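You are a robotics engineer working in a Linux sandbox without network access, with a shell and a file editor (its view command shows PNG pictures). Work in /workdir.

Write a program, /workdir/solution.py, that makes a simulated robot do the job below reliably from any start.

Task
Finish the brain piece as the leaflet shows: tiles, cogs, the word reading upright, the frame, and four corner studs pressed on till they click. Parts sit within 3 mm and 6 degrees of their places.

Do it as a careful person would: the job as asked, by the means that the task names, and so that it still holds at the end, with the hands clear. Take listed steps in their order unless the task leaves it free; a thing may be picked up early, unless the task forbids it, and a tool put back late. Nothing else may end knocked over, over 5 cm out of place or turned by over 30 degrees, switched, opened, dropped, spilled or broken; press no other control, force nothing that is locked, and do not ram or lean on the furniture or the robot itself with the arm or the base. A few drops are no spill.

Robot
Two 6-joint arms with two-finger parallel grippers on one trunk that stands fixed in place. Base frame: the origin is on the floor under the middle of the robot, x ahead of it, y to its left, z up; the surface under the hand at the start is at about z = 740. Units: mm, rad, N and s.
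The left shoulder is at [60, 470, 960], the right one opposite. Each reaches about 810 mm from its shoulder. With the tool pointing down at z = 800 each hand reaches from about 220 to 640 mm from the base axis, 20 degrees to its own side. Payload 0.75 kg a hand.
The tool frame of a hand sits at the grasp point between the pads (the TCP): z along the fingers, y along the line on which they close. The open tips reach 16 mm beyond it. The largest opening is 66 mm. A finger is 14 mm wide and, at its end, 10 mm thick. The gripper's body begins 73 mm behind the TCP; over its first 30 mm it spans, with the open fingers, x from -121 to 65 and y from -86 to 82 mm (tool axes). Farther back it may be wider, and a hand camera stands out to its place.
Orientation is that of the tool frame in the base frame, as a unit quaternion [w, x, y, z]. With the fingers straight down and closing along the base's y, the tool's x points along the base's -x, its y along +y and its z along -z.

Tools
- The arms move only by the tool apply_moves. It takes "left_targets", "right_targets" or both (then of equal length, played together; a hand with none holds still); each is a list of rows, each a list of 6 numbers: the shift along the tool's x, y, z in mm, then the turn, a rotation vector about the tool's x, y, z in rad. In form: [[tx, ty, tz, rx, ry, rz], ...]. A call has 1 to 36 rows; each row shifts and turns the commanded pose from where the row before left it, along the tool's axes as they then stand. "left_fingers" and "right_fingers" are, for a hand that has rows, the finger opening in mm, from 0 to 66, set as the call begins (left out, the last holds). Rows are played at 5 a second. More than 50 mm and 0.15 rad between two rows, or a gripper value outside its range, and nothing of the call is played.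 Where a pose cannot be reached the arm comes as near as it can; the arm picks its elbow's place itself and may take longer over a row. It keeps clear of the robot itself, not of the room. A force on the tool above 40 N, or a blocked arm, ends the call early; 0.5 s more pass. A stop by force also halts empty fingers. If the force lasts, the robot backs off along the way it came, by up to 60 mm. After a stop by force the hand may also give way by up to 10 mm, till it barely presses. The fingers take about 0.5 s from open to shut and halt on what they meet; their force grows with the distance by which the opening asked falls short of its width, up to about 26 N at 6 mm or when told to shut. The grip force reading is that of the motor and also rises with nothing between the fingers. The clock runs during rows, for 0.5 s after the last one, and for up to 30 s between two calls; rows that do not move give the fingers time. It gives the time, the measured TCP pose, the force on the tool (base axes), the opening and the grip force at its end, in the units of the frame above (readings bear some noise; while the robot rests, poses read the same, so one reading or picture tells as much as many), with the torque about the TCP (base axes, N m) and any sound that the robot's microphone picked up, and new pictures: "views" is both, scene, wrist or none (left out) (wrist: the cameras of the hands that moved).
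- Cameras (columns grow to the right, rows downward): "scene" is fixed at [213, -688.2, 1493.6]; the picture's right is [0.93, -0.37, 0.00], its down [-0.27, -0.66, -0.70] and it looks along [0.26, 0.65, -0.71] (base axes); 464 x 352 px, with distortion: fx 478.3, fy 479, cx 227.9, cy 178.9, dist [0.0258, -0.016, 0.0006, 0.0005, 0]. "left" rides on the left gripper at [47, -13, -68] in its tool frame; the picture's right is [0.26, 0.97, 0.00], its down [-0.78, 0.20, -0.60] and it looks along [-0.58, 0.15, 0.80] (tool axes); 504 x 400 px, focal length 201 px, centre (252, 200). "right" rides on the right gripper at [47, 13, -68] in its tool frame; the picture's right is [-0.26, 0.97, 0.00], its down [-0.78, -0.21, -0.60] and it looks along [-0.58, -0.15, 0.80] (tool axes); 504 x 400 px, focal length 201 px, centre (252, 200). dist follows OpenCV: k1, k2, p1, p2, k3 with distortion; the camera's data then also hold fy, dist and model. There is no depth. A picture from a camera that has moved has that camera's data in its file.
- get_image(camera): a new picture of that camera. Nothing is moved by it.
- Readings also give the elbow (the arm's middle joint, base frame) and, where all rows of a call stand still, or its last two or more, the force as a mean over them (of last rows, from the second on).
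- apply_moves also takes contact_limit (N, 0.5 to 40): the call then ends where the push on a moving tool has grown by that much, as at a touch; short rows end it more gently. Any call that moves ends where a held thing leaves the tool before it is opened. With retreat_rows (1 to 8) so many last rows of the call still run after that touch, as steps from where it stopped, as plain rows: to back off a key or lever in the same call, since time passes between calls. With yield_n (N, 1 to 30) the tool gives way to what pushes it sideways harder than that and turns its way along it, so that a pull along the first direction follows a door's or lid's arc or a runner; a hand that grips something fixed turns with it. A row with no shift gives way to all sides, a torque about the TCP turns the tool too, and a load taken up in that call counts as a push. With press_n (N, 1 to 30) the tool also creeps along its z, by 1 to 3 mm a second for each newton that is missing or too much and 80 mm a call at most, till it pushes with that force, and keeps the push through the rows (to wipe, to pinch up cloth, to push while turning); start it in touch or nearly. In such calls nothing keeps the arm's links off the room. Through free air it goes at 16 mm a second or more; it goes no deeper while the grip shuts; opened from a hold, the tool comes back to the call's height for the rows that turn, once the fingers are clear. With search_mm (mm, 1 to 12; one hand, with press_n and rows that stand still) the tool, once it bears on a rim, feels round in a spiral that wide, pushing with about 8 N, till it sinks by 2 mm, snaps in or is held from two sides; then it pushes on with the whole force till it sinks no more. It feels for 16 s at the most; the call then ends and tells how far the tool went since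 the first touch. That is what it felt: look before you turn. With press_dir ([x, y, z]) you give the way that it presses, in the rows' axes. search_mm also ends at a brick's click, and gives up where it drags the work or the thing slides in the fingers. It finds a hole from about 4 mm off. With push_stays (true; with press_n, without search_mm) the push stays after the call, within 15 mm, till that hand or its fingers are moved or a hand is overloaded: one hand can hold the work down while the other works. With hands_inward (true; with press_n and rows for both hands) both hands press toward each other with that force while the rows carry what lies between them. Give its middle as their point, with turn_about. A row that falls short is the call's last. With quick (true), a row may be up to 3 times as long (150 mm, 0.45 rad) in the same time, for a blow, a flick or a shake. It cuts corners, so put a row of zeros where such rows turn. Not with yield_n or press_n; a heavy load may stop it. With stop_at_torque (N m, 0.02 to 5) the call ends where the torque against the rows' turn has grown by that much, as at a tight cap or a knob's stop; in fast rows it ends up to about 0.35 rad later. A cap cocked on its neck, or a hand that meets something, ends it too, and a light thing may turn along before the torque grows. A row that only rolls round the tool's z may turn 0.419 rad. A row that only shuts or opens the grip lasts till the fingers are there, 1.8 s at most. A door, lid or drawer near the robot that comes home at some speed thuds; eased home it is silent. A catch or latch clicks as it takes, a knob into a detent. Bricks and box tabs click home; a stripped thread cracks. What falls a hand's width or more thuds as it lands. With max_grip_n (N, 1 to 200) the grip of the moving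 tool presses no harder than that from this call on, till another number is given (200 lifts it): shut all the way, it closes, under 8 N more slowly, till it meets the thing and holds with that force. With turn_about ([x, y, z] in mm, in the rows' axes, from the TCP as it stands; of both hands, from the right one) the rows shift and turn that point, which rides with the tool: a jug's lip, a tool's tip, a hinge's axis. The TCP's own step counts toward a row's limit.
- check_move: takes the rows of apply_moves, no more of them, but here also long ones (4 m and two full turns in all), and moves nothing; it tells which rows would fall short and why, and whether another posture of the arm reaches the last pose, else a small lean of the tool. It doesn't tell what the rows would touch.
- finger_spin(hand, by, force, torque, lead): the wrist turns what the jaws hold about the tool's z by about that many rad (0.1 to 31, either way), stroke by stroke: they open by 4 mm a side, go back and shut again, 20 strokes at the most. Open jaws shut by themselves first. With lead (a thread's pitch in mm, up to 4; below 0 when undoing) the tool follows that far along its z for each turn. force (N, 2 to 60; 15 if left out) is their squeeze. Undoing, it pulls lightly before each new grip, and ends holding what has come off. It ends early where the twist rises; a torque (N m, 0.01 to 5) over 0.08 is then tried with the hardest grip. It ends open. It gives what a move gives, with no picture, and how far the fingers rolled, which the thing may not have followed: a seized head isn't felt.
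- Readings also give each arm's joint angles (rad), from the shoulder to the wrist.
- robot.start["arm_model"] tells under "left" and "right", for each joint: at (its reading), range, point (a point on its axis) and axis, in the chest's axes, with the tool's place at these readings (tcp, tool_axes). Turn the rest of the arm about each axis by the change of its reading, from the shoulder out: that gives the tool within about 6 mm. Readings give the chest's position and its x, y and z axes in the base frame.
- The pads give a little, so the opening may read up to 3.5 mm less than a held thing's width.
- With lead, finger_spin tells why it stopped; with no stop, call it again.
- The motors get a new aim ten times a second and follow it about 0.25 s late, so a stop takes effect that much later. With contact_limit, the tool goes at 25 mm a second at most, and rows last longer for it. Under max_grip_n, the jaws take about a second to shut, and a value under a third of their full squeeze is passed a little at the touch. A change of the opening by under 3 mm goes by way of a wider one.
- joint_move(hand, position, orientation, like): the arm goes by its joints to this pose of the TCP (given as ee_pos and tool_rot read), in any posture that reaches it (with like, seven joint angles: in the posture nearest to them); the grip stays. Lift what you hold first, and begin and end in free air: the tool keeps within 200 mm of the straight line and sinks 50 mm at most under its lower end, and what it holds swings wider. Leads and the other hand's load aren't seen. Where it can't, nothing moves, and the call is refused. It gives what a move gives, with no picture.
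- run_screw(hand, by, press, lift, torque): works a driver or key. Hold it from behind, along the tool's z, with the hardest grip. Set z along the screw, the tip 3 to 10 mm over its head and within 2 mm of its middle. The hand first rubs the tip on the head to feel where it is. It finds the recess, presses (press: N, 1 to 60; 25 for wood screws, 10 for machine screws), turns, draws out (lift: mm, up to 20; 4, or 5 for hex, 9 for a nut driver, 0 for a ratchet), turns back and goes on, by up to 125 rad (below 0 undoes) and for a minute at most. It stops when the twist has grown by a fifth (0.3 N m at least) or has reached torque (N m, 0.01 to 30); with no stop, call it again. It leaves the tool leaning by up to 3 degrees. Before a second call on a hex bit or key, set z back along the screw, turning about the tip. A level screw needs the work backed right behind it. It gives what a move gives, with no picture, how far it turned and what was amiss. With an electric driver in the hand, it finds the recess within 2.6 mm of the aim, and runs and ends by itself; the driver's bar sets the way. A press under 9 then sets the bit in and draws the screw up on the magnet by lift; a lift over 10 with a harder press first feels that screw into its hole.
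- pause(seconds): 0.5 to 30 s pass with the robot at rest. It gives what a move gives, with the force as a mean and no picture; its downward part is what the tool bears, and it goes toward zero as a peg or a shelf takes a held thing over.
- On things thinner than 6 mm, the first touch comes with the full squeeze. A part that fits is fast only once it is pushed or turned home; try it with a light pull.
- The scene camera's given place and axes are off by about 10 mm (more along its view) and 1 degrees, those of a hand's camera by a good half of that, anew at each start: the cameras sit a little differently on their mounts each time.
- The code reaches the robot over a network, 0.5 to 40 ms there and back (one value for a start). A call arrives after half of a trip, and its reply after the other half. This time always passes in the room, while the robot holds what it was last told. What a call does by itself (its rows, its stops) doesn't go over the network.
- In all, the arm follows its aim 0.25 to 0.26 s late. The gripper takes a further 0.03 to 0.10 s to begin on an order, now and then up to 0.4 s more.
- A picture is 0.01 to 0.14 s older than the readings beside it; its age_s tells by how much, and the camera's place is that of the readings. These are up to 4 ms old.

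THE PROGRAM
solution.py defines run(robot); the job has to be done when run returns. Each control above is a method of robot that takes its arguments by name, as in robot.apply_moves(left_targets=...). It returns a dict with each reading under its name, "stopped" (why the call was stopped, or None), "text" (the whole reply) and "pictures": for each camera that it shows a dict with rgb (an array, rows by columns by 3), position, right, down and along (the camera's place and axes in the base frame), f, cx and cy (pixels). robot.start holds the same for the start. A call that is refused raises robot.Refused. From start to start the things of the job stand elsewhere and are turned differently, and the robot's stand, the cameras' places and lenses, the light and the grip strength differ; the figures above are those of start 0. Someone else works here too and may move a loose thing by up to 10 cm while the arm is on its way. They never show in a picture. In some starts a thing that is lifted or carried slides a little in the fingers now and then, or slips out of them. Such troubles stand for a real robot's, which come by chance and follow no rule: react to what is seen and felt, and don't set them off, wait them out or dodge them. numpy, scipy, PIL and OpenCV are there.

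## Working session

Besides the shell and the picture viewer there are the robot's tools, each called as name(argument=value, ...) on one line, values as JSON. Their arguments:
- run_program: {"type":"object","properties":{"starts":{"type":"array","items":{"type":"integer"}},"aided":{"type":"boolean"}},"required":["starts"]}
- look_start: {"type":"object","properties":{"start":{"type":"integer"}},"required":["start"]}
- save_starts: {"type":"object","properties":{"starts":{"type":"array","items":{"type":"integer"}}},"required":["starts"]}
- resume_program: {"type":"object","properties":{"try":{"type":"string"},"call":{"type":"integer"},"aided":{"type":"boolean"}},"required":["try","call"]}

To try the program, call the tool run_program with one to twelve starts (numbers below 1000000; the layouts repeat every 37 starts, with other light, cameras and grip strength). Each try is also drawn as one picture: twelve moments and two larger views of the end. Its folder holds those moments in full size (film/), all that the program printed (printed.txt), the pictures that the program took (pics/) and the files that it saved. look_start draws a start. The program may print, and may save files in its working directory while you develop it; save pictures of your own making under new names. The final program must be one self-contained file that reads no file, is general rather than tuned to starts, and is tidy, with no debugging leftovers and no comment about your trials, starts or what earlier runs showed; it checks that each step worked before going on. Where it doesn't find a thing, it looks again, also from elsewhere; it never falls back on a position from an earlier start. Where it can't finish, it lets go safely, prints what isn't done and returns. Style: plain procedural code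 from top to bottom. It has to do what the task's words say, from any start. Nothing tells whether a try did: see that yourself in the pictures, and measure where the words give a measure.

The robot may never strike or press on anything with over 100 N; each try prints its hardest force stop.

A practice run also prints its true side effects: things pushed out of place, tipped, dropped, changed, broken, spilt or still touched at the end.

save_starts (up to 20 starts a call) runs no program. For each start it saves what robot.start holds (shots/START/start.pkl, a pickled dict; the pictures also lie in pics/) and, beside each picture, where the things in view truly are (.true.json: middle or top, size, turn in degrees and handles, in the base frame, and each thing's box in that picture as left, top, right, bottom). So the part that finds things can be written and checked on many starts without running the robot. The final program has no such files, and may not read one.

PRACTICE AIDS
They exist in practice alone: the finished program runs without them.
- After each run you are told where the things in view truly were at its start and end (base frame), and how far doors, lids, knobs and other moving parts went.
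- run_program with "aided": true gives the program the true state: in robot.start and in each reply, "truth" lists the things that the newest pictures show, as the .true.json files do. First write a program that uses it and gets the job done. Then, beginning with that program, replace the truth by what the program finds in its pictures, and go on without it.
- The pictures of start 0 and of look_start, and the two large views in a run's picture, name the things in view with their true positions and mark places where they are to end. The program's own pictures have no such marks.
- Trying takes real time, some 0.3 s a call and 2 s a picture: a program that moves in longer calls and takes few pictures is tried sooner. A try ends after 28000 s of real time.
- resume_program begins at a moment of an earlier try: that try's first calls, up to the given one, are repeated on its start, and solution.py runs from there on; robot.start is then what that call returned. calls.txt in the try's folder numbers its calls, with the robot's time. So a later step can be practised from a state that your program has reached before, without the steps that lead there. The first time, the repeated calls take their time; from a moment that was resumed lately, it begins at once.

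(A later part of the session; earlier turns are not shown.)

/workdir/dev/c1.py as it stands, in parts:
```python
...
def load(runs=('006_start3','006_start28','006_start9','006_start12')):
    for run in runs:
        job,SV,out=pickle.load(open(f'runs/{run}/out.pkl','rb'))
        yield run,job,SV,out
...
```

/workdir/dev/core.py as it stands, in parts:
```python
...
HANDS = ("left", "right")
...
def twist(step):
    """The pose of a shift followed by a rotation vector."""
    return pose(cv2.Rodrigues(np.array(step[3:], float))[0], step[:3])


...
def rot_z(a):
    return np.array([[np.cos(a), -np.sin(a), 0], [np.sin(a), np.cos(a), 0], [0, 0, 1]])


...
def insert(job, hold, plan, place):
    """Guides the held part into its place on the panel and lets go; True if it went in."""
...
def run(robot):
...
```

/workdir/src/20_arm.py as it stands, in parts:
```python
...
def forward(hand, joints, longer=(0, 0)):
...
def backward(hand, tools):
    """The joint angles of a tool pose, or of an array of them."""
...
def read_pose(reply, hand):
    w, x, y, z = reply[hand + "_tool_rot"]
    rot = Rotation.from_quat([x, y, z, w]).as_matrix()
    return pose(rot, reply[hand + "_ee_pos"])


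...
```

```bash
cd /workdir; grep -v "lower" runs/011_start5/notes.txt | cut -c1-260 | tail -n +151; head -1 runs/011_start5/notes.txt; python3 dev/sn.py 011_start5 169 175 inspect 0 1 3; python3 - <<'E'
import pickle
T=pickle.load(open('dev/truth0.pkl','rb'))
for t in T[5]: print(t['name'],t['centre'],t.get('yaw'),t.get('size'))
E
```

```text
286|546|658   left 19.6
288|551|663   aim check [ 4.09  3.28 19.99 -0.03  0.02  0.  ]
289|552|665   check 0.87 [-0.64  0.58 -2.05  0.38  0.92  0.13]
289|552|665 STEP 6 teal bar
289|552|665   travel left 0 [582.21 300.45 920.  ]
291|558|677   inspect teal bar dist 3 True 0.77 [539.08 323.19 754.83] tilt 0 yaw 3 False
291|558|679   plan left final False gap 5 rough False lean 0 0 [302.   40.5 763.2]
291|558|679   travel left 0 [498.49 320.93 818.86]
292|569|687   hover 0.85 n 138 [ 0.58  0.43 -1.16] [ 0.17 -0.44 -0.04]
293|571|689   hover 0.83 n 185 [0.06 0.24 0.05] [ 0.71  0.14 -0.  ]
300|576|695   closed w 23.1 of 24.0 [-1.05  0.36 -0.91] 33.1
301|578|697   held 0.84 n 162 w 23.1 [-0.02 -0.08 -0.02] [ 0.22  0.06 -0.33]
301|578|698   travel left 0 [302.   40.5 781.2]
302|584|705   held 0.80 n 162 w 23.0 [-0.19  0.33  0.06] [-0.41 -0.11 -0.33]
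308|590|712   travel left 0 [331.69  33.28 915.11]
310|596|721   inspect teal bar dist 1 True 0.87 [301.08   0.3  748.6 ] tilt 0 yaw 90 False
310|596|722   plan right final True gap 5 rough False lean 0 0 [ 413.03 -137.75  779.2 ]
310|596|722   travel left 0 [310. 400. 980.]
311|603|726   travel right 0 [301.05 -40.2  812.8 ]
312|608|729   hover 0.85 n 138 [-0.23  0.55 -0.52] [ 0.17 -0.77  0.06]
313|610|731   hover 0.80 n 124 [-0.13 -0.34  0.34] [0.13 0.25 0.02]
320|615|736   closed w 23.1 of 24.0 [-0.07 -0.04 -2.29] 32.9
321|617|738   held 0.74 n 110 w 23.1 [-0.03 -0.09 -0.03] [-0.15 -0.12 -0.33]
321|617|738   travel right 0 [ 412.85 -137.61  819.84]
322|622|745   held 0.77 n 110 w 23.1 [ 0.11  0.06 -0.02] [-0.06 -0.07 -0.12]
322|622|745   panel 0.98 n 66 [0.64 0.69 0.54] [-0.03  0.01 -0.07]
342|637|764   held 0.76 n 110 w 23.1 [-0.03 -0.03  0.11] [ 0.08 -0.01 -0.01]
342|637|764   left -0.3
344|640|766   aim check [ 3.5  -4.4  15.42  0.02  0.03  0.  ]
345|642|768   check 0.90 [-0.08  0.18 -1.21  0.47 -0.56 -0.09]
345|642|768 STEP 7 red bar
345|642|768   travel right 0 [ 552.65 -254.97  921.29]
347|648|775   inspect red bar dist 6 True 0.90 [ 559.78 -293.86  755.03] tilt 0 yaw 90 False
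347|648|776   plan right final True gap 5 rough False lean 0 0 [365.2  -90.59 779.2 ]
347|648|776   travel right 0 [ 560.07 -334.36  819.23]
348|654|780   hover 0.88 n 135 [-0.15  0.13 -0.39] [ 0.   -0.1   0.01]
349|656|782   hover 0.89 n 133 [-0.07  0.12  0.46] [ 0.06 -0.08  0.01]
356|662|787   closed w 22.8 of 24.0 [-0.58 -1.29 -1.42] 32.8
357|663|790   held 0.87 n 123 w 22.8 [-0.39 -0.02  0.57] [ 0.15 -0.4   0.2 ]
357|663|790   travel right 0 [365.13 -91.1  814.01]
358|668|794   held 0.86 n 123 w 22.8 [-0.1   0.26  0.08] [-0.16  0.11 -0.25]
358|668|795   panel 0.99 n 61 [ 0.98  1.12 -0.07] [ 0.04  0.07 -0.15]
377|682|815   held 0.56 n 123 w 22.8 [ 0.1  -0.89 -0.3 ] [-0.42  0.11 -0.4 ]
377|682|815   left 4.1
379|686|818   aim check [ 4.09  2.53 15.12 -0.02  0.02  0.  ]
380|687|820   check 0.77 [ 1.53 -0.44  4.   -0.13 -3.64  0.26]
380|687|820 STEP 8 red bar
380|687|821   travel right 0 [ 597.8  -253.19  921.31]
382|693|829   inspect red bar dist 2 True 0.92 [ 617.83 -293.32  754.89] tilt 0 yaw 90 False
382|693|829   plan right final True gap 5 rough False lean 10 10 [ 541.27 -100.21  780.52]
382|693|829   travel right 0 [ 618.19 -344.69  820.41]
383|699|834   hover 0.89 n 138 [-0.43  0.25  0.17] [-0.11  0.01 -0.01]
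384|701|836   hover 0.91 n 141 [ 0.19  0.   -0.22] [ 0.14 -0.01  0.  ]
391|706|841   closed w 22.9 of 24.0 [ 0.06  1.96 -0.55] 33.5
392|708|844   held 0.91 n 136 w 22.9 [-0.55  0.04 -0.53] [-0.19  0.63  0.18]
392|708|845   travel right 0 [ 541.07 -100.34  816.1 ]
393|712|850   held 0.89 n 136 w 22.9 [-0.13  0.    0.08] [0.   0.01 0.08]
393|712|850   panel 0.96 n 49 [ 0.69  1.24 -0.61] [-0.    0.04 -0.16]
415|728|878   held 0.81 n 136 w 22.8 [-0.01 -0.1   0.16] [ 0.02 -0.14  0.03]
415|728|878   left 0.8
417|732|882   aim check [ 7.87  6.   25.53 -0.04  0.02  0.  ]
418|733|884   check 0.91 [ 0.34 -1.2  -0.04 -0.12 -0.36 -0.09]
418|733|884 STEP 9 stud
418|733|884   travel right 0 [ 310. -400.  980.]
419|738|889   travel left 0 [479.78 176.32 837.3 ]
421|744|896   inspect stud dist 2 True 0.83 [435.12 156.24 753.31] tilt 0 yaw -0 False
421|744|896   plan left final True gap 5 rough False lean 0 0 [363.41  34.52 792.2 ]
421|744|896   travel left 0 [437.58 153.76 813.76]
422|748|900   hover 0.71 n 36 [ 0.43  0.31 -0.24] [-0.11 -0.01 -0.02]
423|749|902   hover 0.73 n 36 [ 0.04 -0.14 -0.31] [-0.11  0.    0.04]
430|755|908   closed w 17.9 of 19.0 [-1.18 -0.73 -0.86] 33.3
431|756|910   held 0.79 n 28 w 17.9 [ 0.01  0.25 -0.95] [-0.49  0.06 -0.42]
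431|756|911   travel left 0 [363.78  36.22 816.13]
432|761|917   held 0.76 n 22 w 17.9 [ 0.01 -0.09 -0.01] [-0.22 -0.02  0.19]
432|761|917   panel 0.88 n 91 [1.99 0.79 0.03] [-0.2   0.28 -0.19]
442|773|940   spiral 1.8
447|777|951   held 0.51 n 21 w 17.9 [ 0.05 -0.07 -0.63] [ 0.3   0.2  -0.16]
447|777|951   left 0.2
448|779|956   pressed 8 [ 1.   -0.11 -1.  ] [-1.3, 1.1, 11.7] 0.0, 1.0]]
heard: snap {'stopped': None, 'time': 779.0, 'heard': 'snap'}
449|781|961   pressed 15 [ 1.48  0.02 -1.21] [-5.8, 7.2, 18.7] 03, 0.0001, 1.0]] {'stopped': None, 'time': 781.2}
450|783|968   pressed 22 [ 2.23  0.07 -1.41] [-4.8, 3.9, 24.6] 05, 0.0002, 1.0]] {'stopped': None, 'time': 783.3}
451|785|972 STOPPED stopped in row 6 (left hand): the force on the tool passed its limit at 40 N (the readings are from after the stop); the commanded pose is now the measured one time: 785.0
left_ee_pos: [365.3, 31.0, 788.7]
left_tool_rot: [0.015, 0.798, 0.602, 0.013]
left_force: [-3.5, 6.0, 1.7]
left_mean force: [-8.71, 10.17, 29.7]
left_moment: [-0.21, -0.14, -0.04]
left_width: 17.9
left_grasp_force: 32.8
left_joint angles: [0.974, 0.82, 0.0, 1.21, -0.033, 1.084, -0.86]
left_elbow: [207.0, 256.4, 1120.2]
right_ee_pos: [301.5, -401.4, 982.3]
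right_tool_rot: [-0.004, 0.001, 1.0, 0.018]
right_force: [7.3, 1.5, 4.1]
right_mean force: [3.1, 0.59, -0.83]
right_moment: [-0.11, 0.43, 0.02]
right_width: 65.8
right_grasp_force: 0.1
right_joint angles: [0.246, -0.321, 0.0, 2.168, 0.04, 1.293, 0.237]
right_elbow: [22.6, -476.6, 1266.1]
left joints allow a turn about the tool's z of: [2.094, -3.84]
chest position: [-0.0, 0.1, 960.1]
chest axes: [[1.0, 0.0, 0.0001], [0.0, 1.0, 0.0], [-0.0001, 0.0, 1.0]]
stops so far: 1, the hardest at 40 N
stopped in row 6 (left hand): the force on the tool passed its limit at 40 N (the readings are from after the stop); the commanded pose is now the measured one
451|785|972   pressed 30 [ 2.67 -0.07 -1.21] [-3.5, 6.0, 1.7] 0.0, 1.0]]
stops so far: 1, the hardest at 40 N
stopped in row 6 (left hand): the force on the tool passed its limit at 40 N (the readings are from after the stop); the commanded pose is now the measured one {'stopped': 'stopped in row 6 (left hand): the force on the tool passed its limit at 40 N (the readi
452|786|975   held 0.47 n 28 w 17.9 [ 0.02 -0.04 -1.08] [-0.2  -0.13  0.03]
452|786|975   aim check [-0.1   0.04 -0.2   0.    0.    0.  ]
454|789|978   aim check [ 3.53 -4.41 16.78  0.02  0.02  0.  ]
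455|790|980   check 0.67 [ 2.97 -0.81 -1.09 -4.29  2.58 18.18]
455|790|980 STEP 10 stud
455|790|981   travel left 0 [310. 400. 980.]
456|795|985   travel right 0 [ 500.92 -191.92  837.3 ]
458|800|992   inspect stud dist 0 True 0.83 [ 502.45 -242.18  754.24] tilt 0 yaw -2 False
458|800|992   plan right final True gap 5 rough False lean 35 35 [535.78  34.58 794.43]
458|800|993   travel right 0 [ 506.86 -246.85  816.92]
459|807|998   hover 0.83 n 38 [ 0.08 -0.3   0.67] [ 0.05 -0.02  0.01]
460|809|1000   hover 0.85 n 40 [0.17 0.02 0.02] [ 0.05  0.08 -0.06]
466|814|1005   closed w 17.2 of 19.0 [-0.49 -0.84 -0.84] 33.4
467|815|1007   held 0.93 n 26 w 17.2 [ 0.03 -0.17  0.09] [0.45 0.   0.05]
467|815|1008   travel right 0 [536.17  34.84 818.97]
468|821|1015   held 0.88 n 26 w 17.2 [0.1 0.  0.2] [ 0.19 -0.03  0.23]
468|821|1015   panel 0.86 n 26 [ 1.36 -1.62  1.28] [ 0.12  0.03 -0.01]
478|833|1033   spiral 1.8
479|834|1036   held 0.62 n 26 w 17.2 [0.1  0.   0.09] [ 0.1  -0.03 -0.15]
479|834|1036   left -0.0
480|836|1041   pressed 8 [-1.67  1.48 -0.23] [-2.9, -4.0, 13.2] 3, -0.0002, 1.0]]
stops so far: 1, the hardest at 40 N {'stopped': None, 'time': 836.1, 'stops so far': '1, the hardest at 40 N'}
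481|838|1045   pressed 15 [-4.06  4.29 -2.86] [-11.2, -11.4, 17.1] 4, -0.0002, 1.0]]
stops so far: 1, the hardest at 40 N {'stopped': None, 'time': 838.2, 'stops so far': '1, the hardest at 40 N'}
482|840|1050 STOPPED stopped in row 7 (right hand): the force on the tool passed its limit at 40 N (the readings are from after the stop); the commanded pose is now the measured one time: 840.0
left_ee_pos: [309.5, 400.7, 984.2]
left_tool_rot: [0.019, 0.01, 1.0, 0.003]
left_force: [-1.4, -0.2, -1.9]
left_mean force: [2.85, -0.74, -1.08]
left_moment: [-0.08, -0.21, 0.01]
left_width: 66.2
left_grasp_force: 0.1
left_joint angles: [0.281, -0.319, 0.0, 2.159, -0.016, 1.265, 0.265]
left_elbow: [23.6, 480.9, 1265.4]
right_ee_pos: [547.3, 32.1, 788.7]
right_tool_rot: [0.282, -0.363, 0.879, 0.129]
right_force: [7.2, 7.6, 1.2]
right_mean force: [-17.38, -18.41, 20.74]
right_moment: [0.1, -0.01, -0.06]
right_width: 17.2
right_grasp_force: 33.0
right_joint angles: [0.796, 1.112, 0.0, 0.761, 0.023, 0.639, -0.002]
right_elbow: [266.1, -260.1, 1039.6]
right joints allow a turn about the tool's z of: [2.967, -2.967]
chest position: [-0.1, 0.0, 960.1]
chest axes: [[1.0, 0.0, 0.0003], [0.0, 1.0, 0.0002], [-0.0003, -0.0002, 1.0]]
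stops so far: 2, the hardest at 40 N
stopped in row 7 (right hand): the force on the tool passed its limit at 40 N (the readings are from after the stop); the commanded pose is now the measured one
482|840|1050   pressed 22 [-6.21  6.46 -4.22] [7.2, 7.6, 1.2] 3, -0.0002, 1.0]]
stops so far: 2, the hardest at 40 N
stopped in row 7 (right hand): the force on the tool passed its limit at 40 N (the readings are from after the stop); the commanded pose is now the measured one {'stopped': 'stopped in row 7 (right hand): the force on the tool passed its limit at 40 N (the rea
483|842|1056 STOPPED stopped in row 8 (right hand): the force on the tool passed its limit at 40 N (the readings are from after the stop); the commanded pose is now the measured one time: 842.0
left_ee_pos: [309.5, 400.7, 984.3]
left_tool_rot: [0.019, 0.01, 1.0, 0.003]
left_force: [-0.7, 0.3, -2.0]
left_mean force: [-0.7, 0.19, -1.46]
left_moment: [-0.08, -0.2, 0.0]
left_width: 66.2
left_grasp_force: 0.0
left_joint angles: [0.281, -0.319, 0.0, 2.159, -0.016, 1.265, 0.265]
left_elbow: [23.6, 480.9, 1265.4]
right_ee_pos: [552.7, 37.4, 788.5]
right_tool_rot: [0.303, -0.36, 0.872, 0.136]
right_force: [8.4, 7.5, 0.8]
right_mean force: [-6.67, -7.3, 9.86]
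right_moment: [-0.07, 0.17, -0.03]
right_width: 17.2
right_grasp_force: 33.0
right_joint angles: [0.798, 1.124, 0.0, 0.756, 0.021, 0.585, -0.002]
right_elbow: [267.7, -257.8, 1036.2]
right joints allow a turn about the tool's z of: [2.967, -2.967]
chest position: [-0.1, 0.0, 960.1]
chest axes: [[1.0, 0.0, 0.0003], [0.0, 1.0, 0.0001], [-0.0003, -0.0001, 1.0]]
stops so far: 3, the hardest at 40 N
stopped in row 8 (right hand): the force on the tool passed its limit at 40 N (the readings are from after the stop); the commanded pose is now the measured one
483|842|1056   pressed 30 [-12.3   12.15  -3.9 ] [8.4, 7.5, 0.8] 3, -0.0001, 1.0]]
stops so far: 3, the hardest at 40 N
stopped in row 8 (right hand): the force on the tool passed its limit at 40 N (the readings are from after the stop); the commanded pose is now the measured one {'stopped': 'stopped in row 8 (right hand): the force on the tool passed its limit at 40 N (the rea
484|843|1060   held 0.58 n 24 w 17.2 [0.07 0.06 0.14] [-1.71  0.01 -0.39]
484|843|1060   aim check [-0.18  0.07 -0.11 -0.   -0.   -0.  ]
486|846|1064   aim check [20.58  1.16 15.66 -0.    0.03  0.  ]
487|848|1066   check 0.06 [-0.18 -0.13  0.47 -0.35 -0.58 -0.86]
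487|848|1066 STEP 11 stud
487|848|1067   travel right 0 [ 317.56 -211.01  831.3 ]
489|854|1074   inspect stud dist 0 True 0.79 [ 327.34 -259.73  751.29] tilt 19 yaw 3 True
489|854|1076   plan right final False gap 5 rough False lean 4 15 [ 380.56 -284.21  764.17]
489|854|1076   travel right 0 [ 324.4  -259.34  812.49]
490|862|1081   hover 0.86 n 34 [ 0.21 -0.38 -0.15] [-0.04  0.11 -0.17]
491|863|1084   hover 0.72 n 36 [ 0.39 -0.07 -0.53] [ 0.01 -0.17  0.01]
498|869|1089   closed w 17.0 of 19.0 [ 2.51 -1.23  0.33] 32.5
499|870|1092   held 0.53 n 25 w 17.0 [ 0.18  0.26 -0.63] [-0.18 -0.34 -0.58]
499|870|1093   travel right 0 [ 380.56 -284.21  782.17]
500|875|1098   held 0.84 n 25 w 17.0 [ 0.15 -0.48 -0.26] [ 0.2  -0.1  -0.08]
506|882|1107   travel right 0 [ 368.17 -239.9   837.94]
508|887|1114   inspect stud dist 2 True 0.79 [ 372.31 -289.02  753.38] tilt 9 yaw 0 True
508|887|1116   plan right final False gap 5 rough False lean 4 5 [ 378.24 -285.55  764.31]
508|887|1116   travel right 0 [ 372.79 -288.91  814.33]
509|893|1120   hover 0.81 n 36 [0.01 0.37 0.06] [ 0.24 -0.06 -0.05]
510|895|1123   hover 0.78 n 36 [-0.08 -0.17  0.33] [-0.02  0.11  0.18]
517|900|1131   closed w 17.5 of 19.0 [-0.48 -1.62 -0.84] 33.4
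518|902|1133   held 0.41 n 26 w 17.5 [-0.08  0.34 -0.28] [-0.78  0.11 -0.71]
518|902|1134   travel right 0 [ 378.24 -285.55  782.31]
519|906|1140   held 0.54 n 27 w 17.5 [ 0.07  0.2  -1.16] [ 0.4   0.09 -0.07]
527|915|1154   travel right 0 [ 370.53 -237.66  837.77]
529|920|1161   inspect stud dist 0 True 0.74 [ 373.52 -288.45  753.86] tilt 0 yaw 4 False
529|920|1161   plan right final True gap 5 rough False lean 0 0 [ 367.99 -135.59  792.2 ]
529|920|1161   travel right 0 [ 376.44 -286.51  814.31]
530|923|1164   hover 0.75 n 36 [ 0.56  0.06 -0.92] [ 0.34 -0.01 -0.09]
531|925|1166   hover 0.76 n 36 [ 0.36 -0.13 -1.07] [ 0.01 -0.01  0.03]
538|930|1173   closed w 17.3 of 19.0 [-0.11 -0.35  0.59] 32.7
539|932|1176   held 0.45 n 21 w 17.3 [-0.08  0.19 -0.24] [-0.53 -0.34 -0.68]
539|932|1176   travel right 0 [ 367.17 -135.9   817.32]
540|936|1181   held 0.67 n 21 w 17.3 [-0.03  0.17 -0.08] [ 0.45 -0.02 -0.36]
540|936|1181   panel 0.59 n 59 [1.32 1.05 3.27] [ 0.47  0.23 -0.02]
551|944|1195   held 0.76 n 20 w 17.3 [ 0.05 -0.01 -0.3 ] [-0.01 -0.05  0.09]
551|944|1195   left 2.6
552|946|1199   pressed 8 [2.76 1.08 2.6 ] [-0.2, 1.1, 12.2] 0.0, 1.0]]
stops so far: 3, the hardest at 40 N {'stopped': None, 'time': 946.4, 'stops so far': '3, the hardest at 40 N'}
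553|948|1204   pressed 15 [ 2.05  0.49 -3.79] [-1.4, -1.2, 17.1] 3, -0.0001, 1.0]]
stops so far: 3, the hardest at 40 N {'stopped': None, 'time': 948.5, 'stops so far': '3, the hardest at 40 N'}
554|951|1209   pressed 22 [ 3.09  1.17 -4.9 ] [-5.0, -6.1, 27.7] 5, -0.0001, 1.0]]
stops so far: 3, the hardest at 40 N {'stopped': None, 'time': 950.6, 'stops so far': '3, the hardest at 40 N'}
555|953|1216   pressed 30 [ 4.24  1.87 -5.1 ] [-6.3, -7.8, 37.1] 7, -0.0001, 1.0]]
stops so far: 3, the hardest at 40 N {'stopped': None, 'time': 952.8, 'stops so far': '3, the hardest at 40 N'}
556|954|1221   held 0.62 n 21 w 17.3 [-0.05 -0.12 -0.14] [-1.4 -0.4 -0. ]
556|954|1221   aim check [-8.29  0.   -5.1   0.   -0.05 -0.  ]
558|957|1228   aim check [ 5.72 -0.46 35.35  0.    0.01 -0.  ]
559|959|1230   check 0.61 [  3.29   1.22  -0.37   2.76  -0.82 -11.44]
559|959|1230 STEP 12 stud
559|959|1231   travel right 0 [ 455.48 -199.97  837.3 ]
561|964|1237   inspect stud dist 2 True 0.77 [ 458.79 -248.86  753.89] tilt 0 yaw 3 False
561|964|1237   plan right final True gap 5 rough False lean 5 5 [ 543.32 -135.8   792.92]
561|964|1238   travel right 0 [ 460.52 -247.72  815.06]
562|969|1241   hover 0.67 n 36 [ 0.28  0.01 -0.22] [ 0.01  0.05 -0.  ]
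563|970|1243   hover 0.76 n 38 [ 0.17 -0.05  0.19] [0.12 0.03 0.03]
565|972|1246   closed w 17.5 of 19.0 [ 1.13 -1.28 -1.93] 32.9
566|974|1248   held 0.68 n 27 w 17.5 [0.16 0.21 1.51] [-0.44 -0.05 -0.3 ]
566|974|1248   travel right 0 [ 543.9 -135.4  816. ]
567|978|1253   held 0.72 n 27 w 17.5 [ 0.04 -0.15  0.28] [-0.06  0.08  0.39]
567|978|1253   panel 0.28 n 14 [-0.    0.84  0.36] [-0.04  0.04 -0.09]
568|979|1256   held 0.77 n 26 w 17.5 [ 0.01 -0.04 -0.02] [-0.08 -0.03  0.15]
568|979|1256   left -0.9
569|981|1262   pressed 8 [-1.71 -0.62 -1.04] [8.2, 4.9, 12.9] 0.0, 1.0]]
stops so far: 3, the hardest at 40 N {'stopped': None, 'time': 981.2, 'stops so far': '3, the hardest at 40 N'}
570|983|1267   pressed 15 [-1.39  0.05 -1.14] [7.7, 3.9, 18.4] 6, -0.0001, 1.0]]
stops so far: 3, the hardest at 40 N {'stopped': None, 'time': 983.4, 'stops so far': '3, the hardest at 40 N'}
571|986|1272   pressed 22 [-0.48  0.55 -1.31] [1.7, -0.6, 24.6] 7, -0.0001, 1.0]]
stops so far: 3, the hardest at 40 N {'stopped': None, 'time': 985.5, 'stops so far': '3, the hardest at 40 N'}
572|988|1277   pressed 30 [ 0.79  1.3  -1.39] [-6.6, -5.6, 34.8]  -0.0002, 1.0]]
stops so far: 3, the hardest at 40 N {'stopped': None, 'time': 987.6, 'stops so far': '3, the hardest at 40 N'}
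573|988|1280   held 0.80 n 21 w 17.5 [0.04 0.02 0.17] [0.01 0.01 0.02]
573|988|1280   aim check [-5.59  1.1  13.36 -0.01 -0.05 -0.02]
574|989|1283 STOPPED stopped in row 1 (right hand): the force on the tool passed its limit at 46 N (the readings are from after the stop); the commanded pose is now the measured one time: 989.3
left_ee_pos: [309.4, 400.6, 983.9]
left_tool_rot: [0.019, 0.01, 1.0, 0.003]
left_force: [-0.3, 0.1, -0.1]
left_mean force: [-0.38, 0.25, 0.28]
left_moment: [0.0, -0.01, 0.01]
left_width: 66.2
left_grasp_force: 0.1
left_joint angles: [0.283, -0.318, 0.0, 2.159, -0.016, 1.265, 0.267]
left_elbow: [23.6, 480.9, 1265.4]
right_ee_pos: [545.1, -139.8, 790.9]
right_tool_rot: [0.043, -0.267, 0.963, 0.025]
right_force: [-13.7, -8.7, -0.5]
right_mean force: [-7.53, -8.22, 33.57]
right_moment: [0.14, -0.35, 0.03]
right_width: 22.1
right_grasp_force: 0.1
right_joint angles: [0.592, 0.972, 0.0, 0.904, 0.021, 1.169, 0.044]
right_elbow: [293.2, -313.0, 1078.0]
right joints allow a turn about the tool's z of: [2.967, -2.967]
chest position: [0.1, -0.0, 960.0]
chest axes: [[1.0, 0.0001, 0.0001], [-0.0001, 1.0, 0.0], [-0.0001, 0.0, 1.0]]
stops so far: 4, the hardest at 46 N
stopped in row 1 (right hand): the force on the tool passed its limit at 46 N (the readings are from after the stop); the commanded pose is now the measured one
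575|991|1285   aim check [ 6.21 -1.06 19.63  0.    0.03  0.  ]
576|992|1287   check 0.08 [ 1.09  0.66  0.92 -0.92  1.23  0.26]
576|992|1287   travel right 0 [ 310. -400.  980.]
18|54|62 SURVEY True [452.91 -49.47] -89.59618323458348 [('teal bar', '0.91', 538, 322), ('teal bar', '0.85', 504, 246), ('red bar', '0.87', 562, -294), ('red bar', '0.80', 620, -294), ('word', '0.63', 520, 124), ('large cog', '0.70', 342, 278), ('small cog', '0.81', 300, -50), ('stud', '0.91', 434, 156), ('stud', '0.87', 432, -182), ('stud', '0.85', 458, -248), ('stud', '0.83', 328, -260), ('red tile', '0.80', 494, -256), ('teal tile', '0.76', 572, 72)]
4
mounted brain panel [452.0, -50.0, 764.0] -90.0 [200.0, 200.0, 36.0]
teal flower tile [575.0, 71.0, 754.0] -78.0 [17.0, 17.0, 17.0]
red flower tile [497.0, -258.0, 754.0] 142.0 [17.0, 17.0, 17.0]
large cog [343.0, 279.0, 750.0] -143.0 [47.0, 47.0, 9.0]
small cog [299.0, -51.0, 744.0] 1.0 [31.0, 31.0, 9.0]
word block [516.0, 123.0, 753.0] -7.0 [60.0, 16.0, 15.0]
teal frame bar [506.0, 245.0, 755.0] -4.0 [200.0, 24.0, 18.0]
red frame bar [557.0, -295.0, 755.0] -90.0 [200.0, 24.0, 18.0]
teal frame bar [540.0, 322.0, 755.0] -177.0 [200.0, 24.0, 18.0]
red frame bar [615.0, -295.0, 755.0] -90.0 [200.0, 24.0, 18.0]
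corner stud [431.0, -183.0, 754.0] -61.0 [19.0, 19.0, 16.0]
corner stud [435.0, 156.0, 754.0] -46.0 [19.0, 19.0, 16.0]
corner stud [325.0, -260.0, 751.0] 60.0 [19.0, 19.0, 16.0]
corner stud [456.0, -250.0, 754.0] 84.0 [19.0, 19.0, 16.0]
gray project board [492.0, -50.0, 743.0] -90.0 [780.0, 320.0, 6.0]
```

View /workdir/runs/011_start5/film.png

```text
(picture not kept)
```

```bash
cd /workdir; cat dev/plot.py; cat > dev/j6.py <<'E'
import sys,pickle; sys.path.insert(0,'/workdir/dev'); from core import *
from plot import *
def jac(h,q):
    T=forward(h,q); J=np.zeros((6,6))
    for i in range(6):
        d=q.copy(); d[i]+=1e-5; U=forward(h,d)
        J[:3,i]=(U[:3,3]-T[:3,3])/1e-5/1000; J[3:,i]=Rotation.from_matrix(U[:3,:3]@T[:3,:3].T).as_rotvec()/1e-5
    return J
def load(run):
    S=int(run.split('start')[1]); st=pickle.load(open(f'/workdir/shots/{S}/start.pkl','rb')); aim={h:read_pose(st,h) for h in HANDS}; n=0; out=[]; prev=st
    with open(f'/workdir/runs/{run}/log.pkl','rb') as f:
        while True:
            try: name,a,r=pickle.load(f)
            except Exception: return out
            n+=1
            if 'press_n' in a: return out
            for h in HANDS:
                if h+'_targets' in a:
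                    a0=backward(h,aim[h]); A=[]
                    for row in a[h+'_targets']: aim[h]=aim[h]@twist(row); A.append(backward(h,aim[h]))
                    q=backward(h,read_pose(r,h)); q0=backward(h,read_pose(prev,h))
                    out.append(dict(n=n,h=h,a0=a0,A=np.array(A),q=q,q0=q0,dt=r['time']-prev['time'],tau=jac(h,q).T@np.r_[r[h+'_force'],r[h+'_moment']],r=r,a=a,prev=prev,run=run))
                    if r['stopped']: aim[h]=read_pose(r,h)
            prev=r
if __name__=='__main__':
    D=load('011_start5')+load('011_start12')
    np.set_printoptions(suppress=True,linewidth=220,precision=2)
    r=D[30]['r']; print({k:v for k,v in r.items() if k not in('text','truth')})
    d=np.array([backward(x['h'],read_pose(x['r'],x['h']))-np.delete(x['r'][x['h']+'_joint angles'],2) for x in D if x['h']=='left']); 
    q=np.array([np.delete(x['r'][x['h']+'_joint angles'],2) for x in D if x['h']=='left']); Q=d+q
    for j in range(6): c=np.polyfit(q[:,j],Q[:,j],1); print(j,c,np.std(np.polyval(c,q[:,j])-Q[:,j])*1e3)
E
python3 dev/j6.py
```

```text
import cv2,numpy as np
def panel(series,w=780,h=170,title='',x=None,dots=True):
    im=np.full((h,w,3),255,np.uint8); lo=min(np.min(s) for s,_ in series); hi=max(np.max(s) for s,_ in series)+1e-9
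    Y=lambda v:(h-6-(np.asarray(v)-lo)/(hi-lo)*(h-12))
    step=10**np.floor(np.log10((hi-lo)/2.5)); step*= 5 if (hi-lo)/step>15 else 1
    for g in np.arange(np.ceil(lo/step)*step,hi,step):
        cv2.line(im,(0,int(Y(g))),(w,int(Y(g))),(220,220,220),1); cv2.putText(im,'%g'%round(g,4),(0,int(Y(g))),0,0.33,(90,90,90),1)
    for s,c in series:
        X=np.arange(len(s)) if x is None else np.asarray(x); X=25+(X-X.min())/(np.ptp(X)+1e-9)*(w-30)
        P=np.c_[X,Y(s)]; cv2.polylines(im,[np.int32(P*16)],False,c,1,cv2.LINE_AA,4)
        if dots:
            for p in P: cv2.circle(im,tuple(np.int32(p)),1,c,-1)
    cv2.putText(im,title,(40,12),0,0.45,(0,100,0),1); im[-1]=0
    return im
{'stopped': None, 'time': 90.7, 'left_ee_pos': [306.2, 400.2, 984.3], 'left_tool_rot': [0.008, 0.0, 1.0, -0.006], 'left_force': [2.6, 0.3, 0.0], 'left_mean force': [2.18, -0.46, -0.53], 'left_moment': [-0.03, -0.04, 0.01], 'left_width': 66.0, 'left_grasp_force': 0.2, 'left_joint angles': [0.271, -0.318, 0.0, 2.155, 0.009, 1.285, 0.267], 'left_elbow': [22.7, 481.8, 1264.3], 'right_ee_pos': [429.6, -92.0, 804.2], 'right_tool_rot': [0.019, 0.708, -0.706, -0.011], 'right_force': [3.7, 2.3, 5.5], 'right_mean force': [3.35, 2.27, 5.49], 'right_moment': [-0.24, 0.35, -0.09], 'right_width': 16.0, 'right_grasp_force': 33.1, 'right_joint angles': [0.789, 0.822, 0.0, 1.15, 0.023, 1.208, -0.794], 'right_elbow': [242.4, -287.2, 1120.6], "right joints allow a turn about the tool's z of": [3.84, -2.269], 'chest position': [0.1, 0.1, 960.1], 'chest axes': [[1.0, 0.0, 0.0], [0.0, 1.0, 0.0], [0.0, 0.0, 1.0]]}
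0 [-1.  0.] 0.714474158622574
1 [ 1. -0.] 1.0286102135649016
2 [ 1.   -1.57] 1.5232093528550552
3 [-1. -0.] 1.2269504377199596
4 [ 1. -0.] 1.5564140830597593
5 [-1. -0.] 1.3843782876642168
```

```bash
cd /workdir; cat >> dev/plot.py <<'E'
def scatter(sets,w=420,h=300,title='',lim=None):
    im=np.full((h,w,3),255,np.uint8); X=np.concatenate([s[0] for s in sets]); Y=np.concatenate([s[1] for s in sets])
    x0,x1,y0,y1=lim or (*np.percentile(X,[0.5,99.5]),*np.percentile(Y,[0.5,99.5]))
    fx=lambda v:28+(np.asarray(v)-x0)/(x1-x0)*(w-34); fy=lambda v:h-14-(np.asarray(v)-y0)/(y1-y0)*(h-20)
    def ticks(lo,hi):
        step=10**np.floor(np.log10((hi-lo)/2.5)); step*= 5 if (hi-lo)/step>15 else 2 if (hi-lo)/step>9 else 1
        return np.arange(np.ceil(lo/step)*step,hi,step)
    for g in ticks(y0,y1): cv2.line(im,(0,int(fy(g))),(w,int(fy(g))),(220,220,220) if abs(g)>1e-9 else (150,150,150),1); cv2.putText(im,'%g'%round(g,4),(0,int(fy(g))),0,0.33,(90,90,90),1)
    for g in ticks(x0,x1): cv2.line(im,(int(fx(g)),0),(int(fx(g)),h-12),(220,220,220) if abs(g)>1e-9 else (150,150,150),1); cv2.putText(im,'%g'%round(g,4),(int(fx(g))-5,h-2),0,0.33,(90,90,90),1)
    for x,y,c in sets:
        for p in np.c_[fx(x),fy(y)]: cv2.circle(im,tuple(np.int32(np.clip(p,-9,2000))),1,c,-1)
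    cv2.putText(im,title,(40,12),0,0.45,(0,100,0),1); return im
E
cat > dev/j7.py <<'E'
from j6 import *
D=load('011_start5')+load('011_start12')
sg=np.array([-1,1,1,-1,1,-1]); off=np.array([0,0,-np.pi/2,0,0,0])
J=lambda r,h: np.delete(r[h+'_joint angles'],2)*sg+off
D1=[x for x in D if len(x['A'])==1]
ims=[]
for kind in (0,1):
  for j in range(6):
    sets=[]
    for run,h,c in (('011_start5','left',(255,0,0)),('011_start5','right',(0,0,255)),('011_start12','left',(0,160,0)),('011_start12','right',(200,0,200))):
        E=[x for x in (D1 if kind==0 else D) if x['run']==run and x['h']==h]
        q=np.array([J(x['r'],h)[j] for x in E]); q0=np.array([J(x['prev'],h)[j] for x in E]); A=np.array([x['A'][-1][j] for x in E])
        if kind==0: sets.append(((A-q0)*1e3,(q-q0)*1e3,c))
        else: sets.append(((A-q)*1e3,np.array([x['tau'][j] for x in E]),c))
    ims.append(scatter(sets,title=('dq vs aim-q0 ' if kind==0 else 'tau vs aim-q ')+str(j)))
cv2.imwrite('/workdir/dev/a.png',np.vstack([np.hstack(ims[i:i+3]) for i in range(0,12,3)]))
E
cd dev; python3 j7.py
```

```text
(no output)
```

View /workdir/dev/a.png

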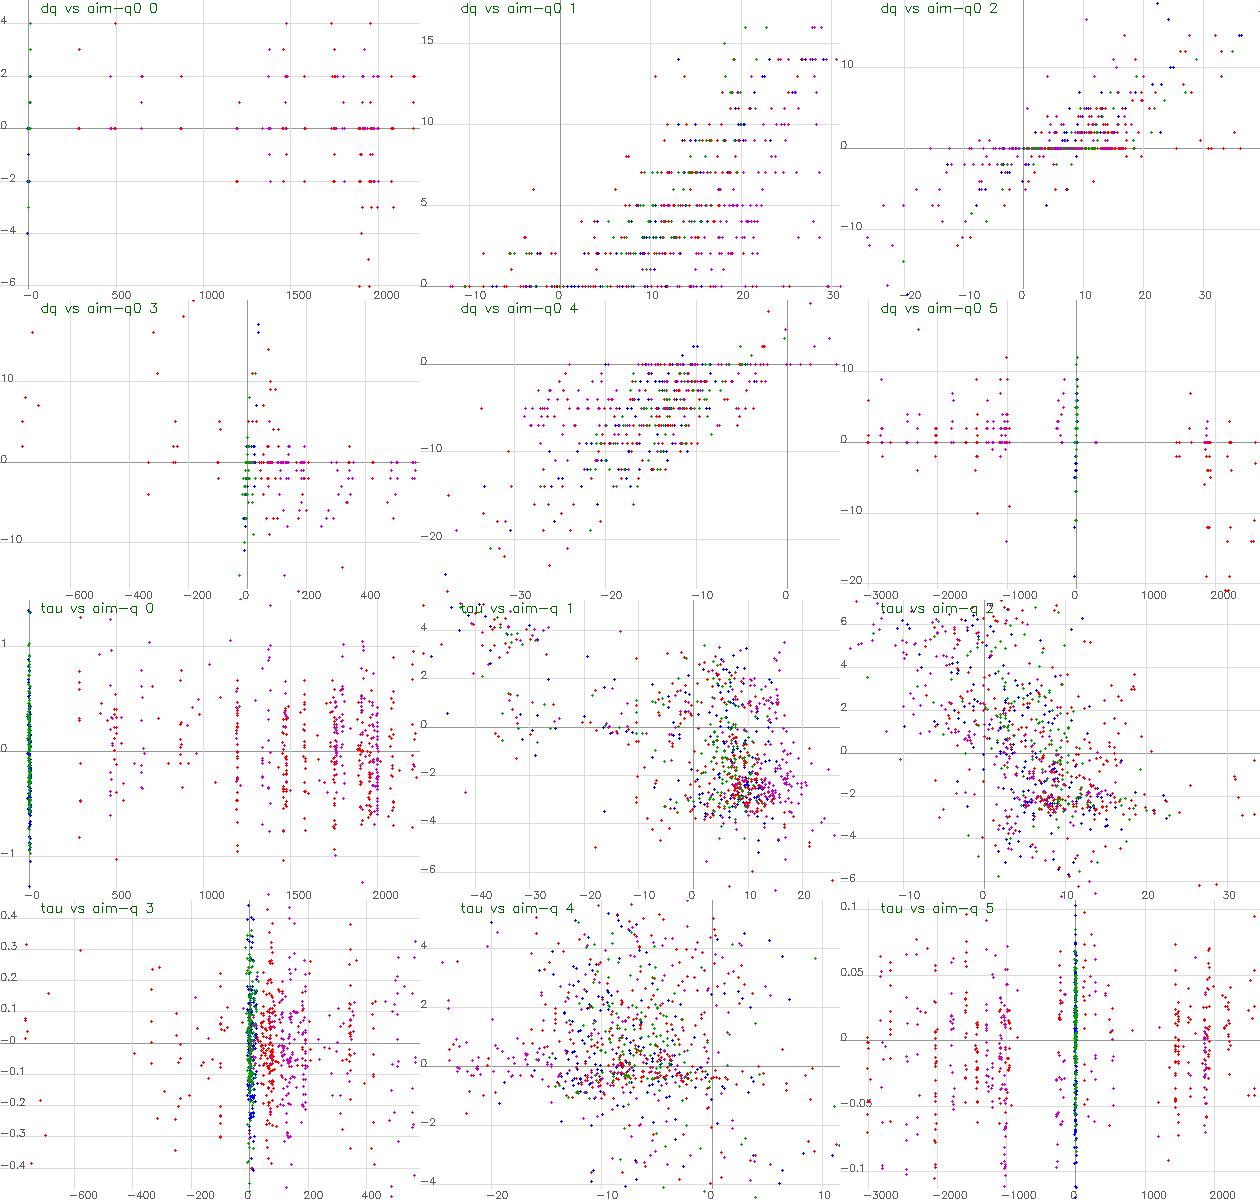

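```bash
cd /workdir; cat > dev/j7.py <<'E'
from j6 import *
D=load('011_start5')+load('011_start12')
D1=[x for x in D if len(x['A'])==1]
ims=[]
for kind in (0,1):
  for j in range(6):
    sets=[]
    for run,h,c in (('011_start5','left',(255,0,0)),('011_start5','right',(0,0,255)),('011_start12','left',(0,160,0)),('011_start12','right',(200,0,200))):
        E=[x for x in D1 if x['run']==run and x['h']==h]
        q=np.array([x['q'][j] for x in E]); q0=np.array([x['q0'][j] for x in E]); A=np.array([x['A'][-1][j] for x in E])
        dj=np.array([np.delete(x['r'][h+'_joint angles'],2)[j]-np.delete(x['prev'][h+'_joint angles'],2)[j] for x in E])
        if kind==0: sets.append(((A-q0)*1e3,(q-q0)*1e3,c))
        else: sets.append(((q-q0)*1e3,dj*1e3,c))
    ims.append(scatter(sets,title=('dq vs aim-q0 ' if kind==0 else 'dreading vs dq ')+str(j)))
cv2.imwrite('/workdir/dev/a.png',np.vstack([np.hstack(ims[i:i+3]) for i in range(0,12,3)]))
E
cd dev; python3 j7.py
```

```text
(no output)
```

View /workdir/dev/a.png

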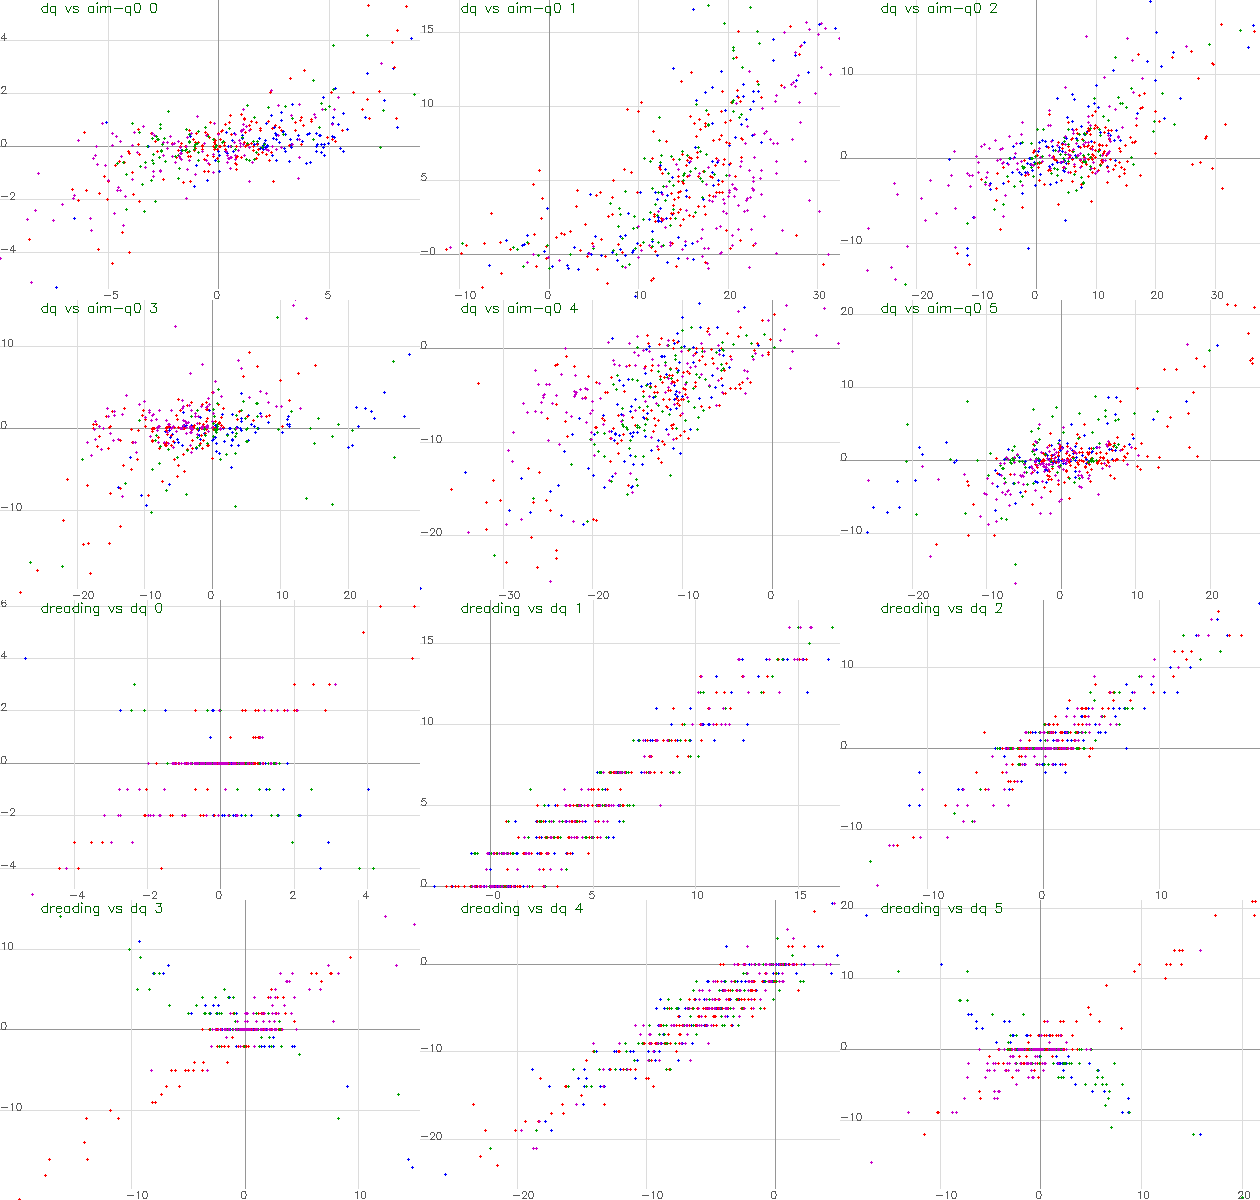

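```bash
cd /workdir; cat > dev/j8.py <<'E'
from j6 import *
np.set_printoptions(suppress=True,linewidth=220,precision=2)
D=load('011_start5')+load('011_start12')
ims=[]
for mode in (0,1):
  for j in range(6):
    sets=[]
    for run,h,c in (('011_start5','left',(255,0,0)),('011_start5','right',(0,0,255)),('011_start12','left',(0,160,0)),('011_start12','right',(200,0,200))):
        E=[x for x in D if x['run']==run and x['h']==h]
        X=[];Y=[]
        for x in E:
            J=jac(h,x['q']); F=np.array(x['r'][h+'_force']); M=np.array(x['r'][h+'_moment'])
            t=J[:3].T@F if mode==0 else J[3:].T@M
            X.append((x['A'][-1]-x['q'])[j]*1e3); Y.append(t[j])
        sets.append((np.array(X),np.array(Y),c))
    ims.append(scatter(sets,title=('JpF ' if mode==0 else 'JrM ')+str(j)))
cv2.imwrite('/workdir/dev/a.png',np.vstack([np.hstack(ims[i:i+3]) for i in range(0,12,3)]))
for x in D[120:150]: print(x['n'],x['h'][0],len(x['A']),(x['A'][-1]-x['q'])*1e3,(x['q']-x['q0'])*1e3,rot_z(-x['q'][0])@x['r'][x['h']+'_force'],rot_z(-x['q'][0])@x['r'][x['h']+'_moment'])
E
cd dev; python3 j8.py
```

```text
/workdir/dev/plot.py:20: RuntimeWarning: divide by zero encountered in log10
  step=10**np.floor(np.log10((hi-lo)/2.5)); step*= 5 if (hi-lo)/step>15 else 2 if (hi-lo)/step>9 else 1
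/workdir/dev/plot.py:20: RuntimeWarning: invalid value encountered in scalar divide
  step=10**np.floor(np.log10((hi-lo)/2.5)); step*= 5 if (hi-lo)/step>15 else 2 if (hi-lo)/step>9 else 1
/workdir/dev/plot.py:21: RuntimeWarning: invalid value encountered in scalar divide
  return np.arange(np.ceil(lo/step)*step,hi,step)
Traceback (most recent call last):
  File "/workdir/dev/j8.py", line 16, in <module>
    ims.append(scatter(sets,title=('JpF ' if mode==0 else 'JrM ')+str(j)))
               ~~~~~~~^^^^^^^^^^^^^^^^^^^^^^^^^^^^^^^^^^^^^^^^^^^^^^^^^^^
  File "/workdir/dev/plot.py", line 22, in scatter
    for g in ticks(y0,y1): cv2.line(im,(0,int(fy(g))),(w,int(fy(g))),(220,220,220) if abs(g)>1e-9 else (150,150,150),1); cv2.putText(im,'%g'%round(g,4),(0,int(fy(g))),0,0.33,(90,90,90),1)
             ~~~~~^^^^^^^
  File "/workdir/dev/plot.py", line 21, in ticks
    return np.arange(np.ceil(lo/step)*step,hi,step)
           ~~~~~~~~~^^^^^^^^^^^^^^^^^^^^^^^^^^^^^^^
ValueError: arange: cannot compute length
```

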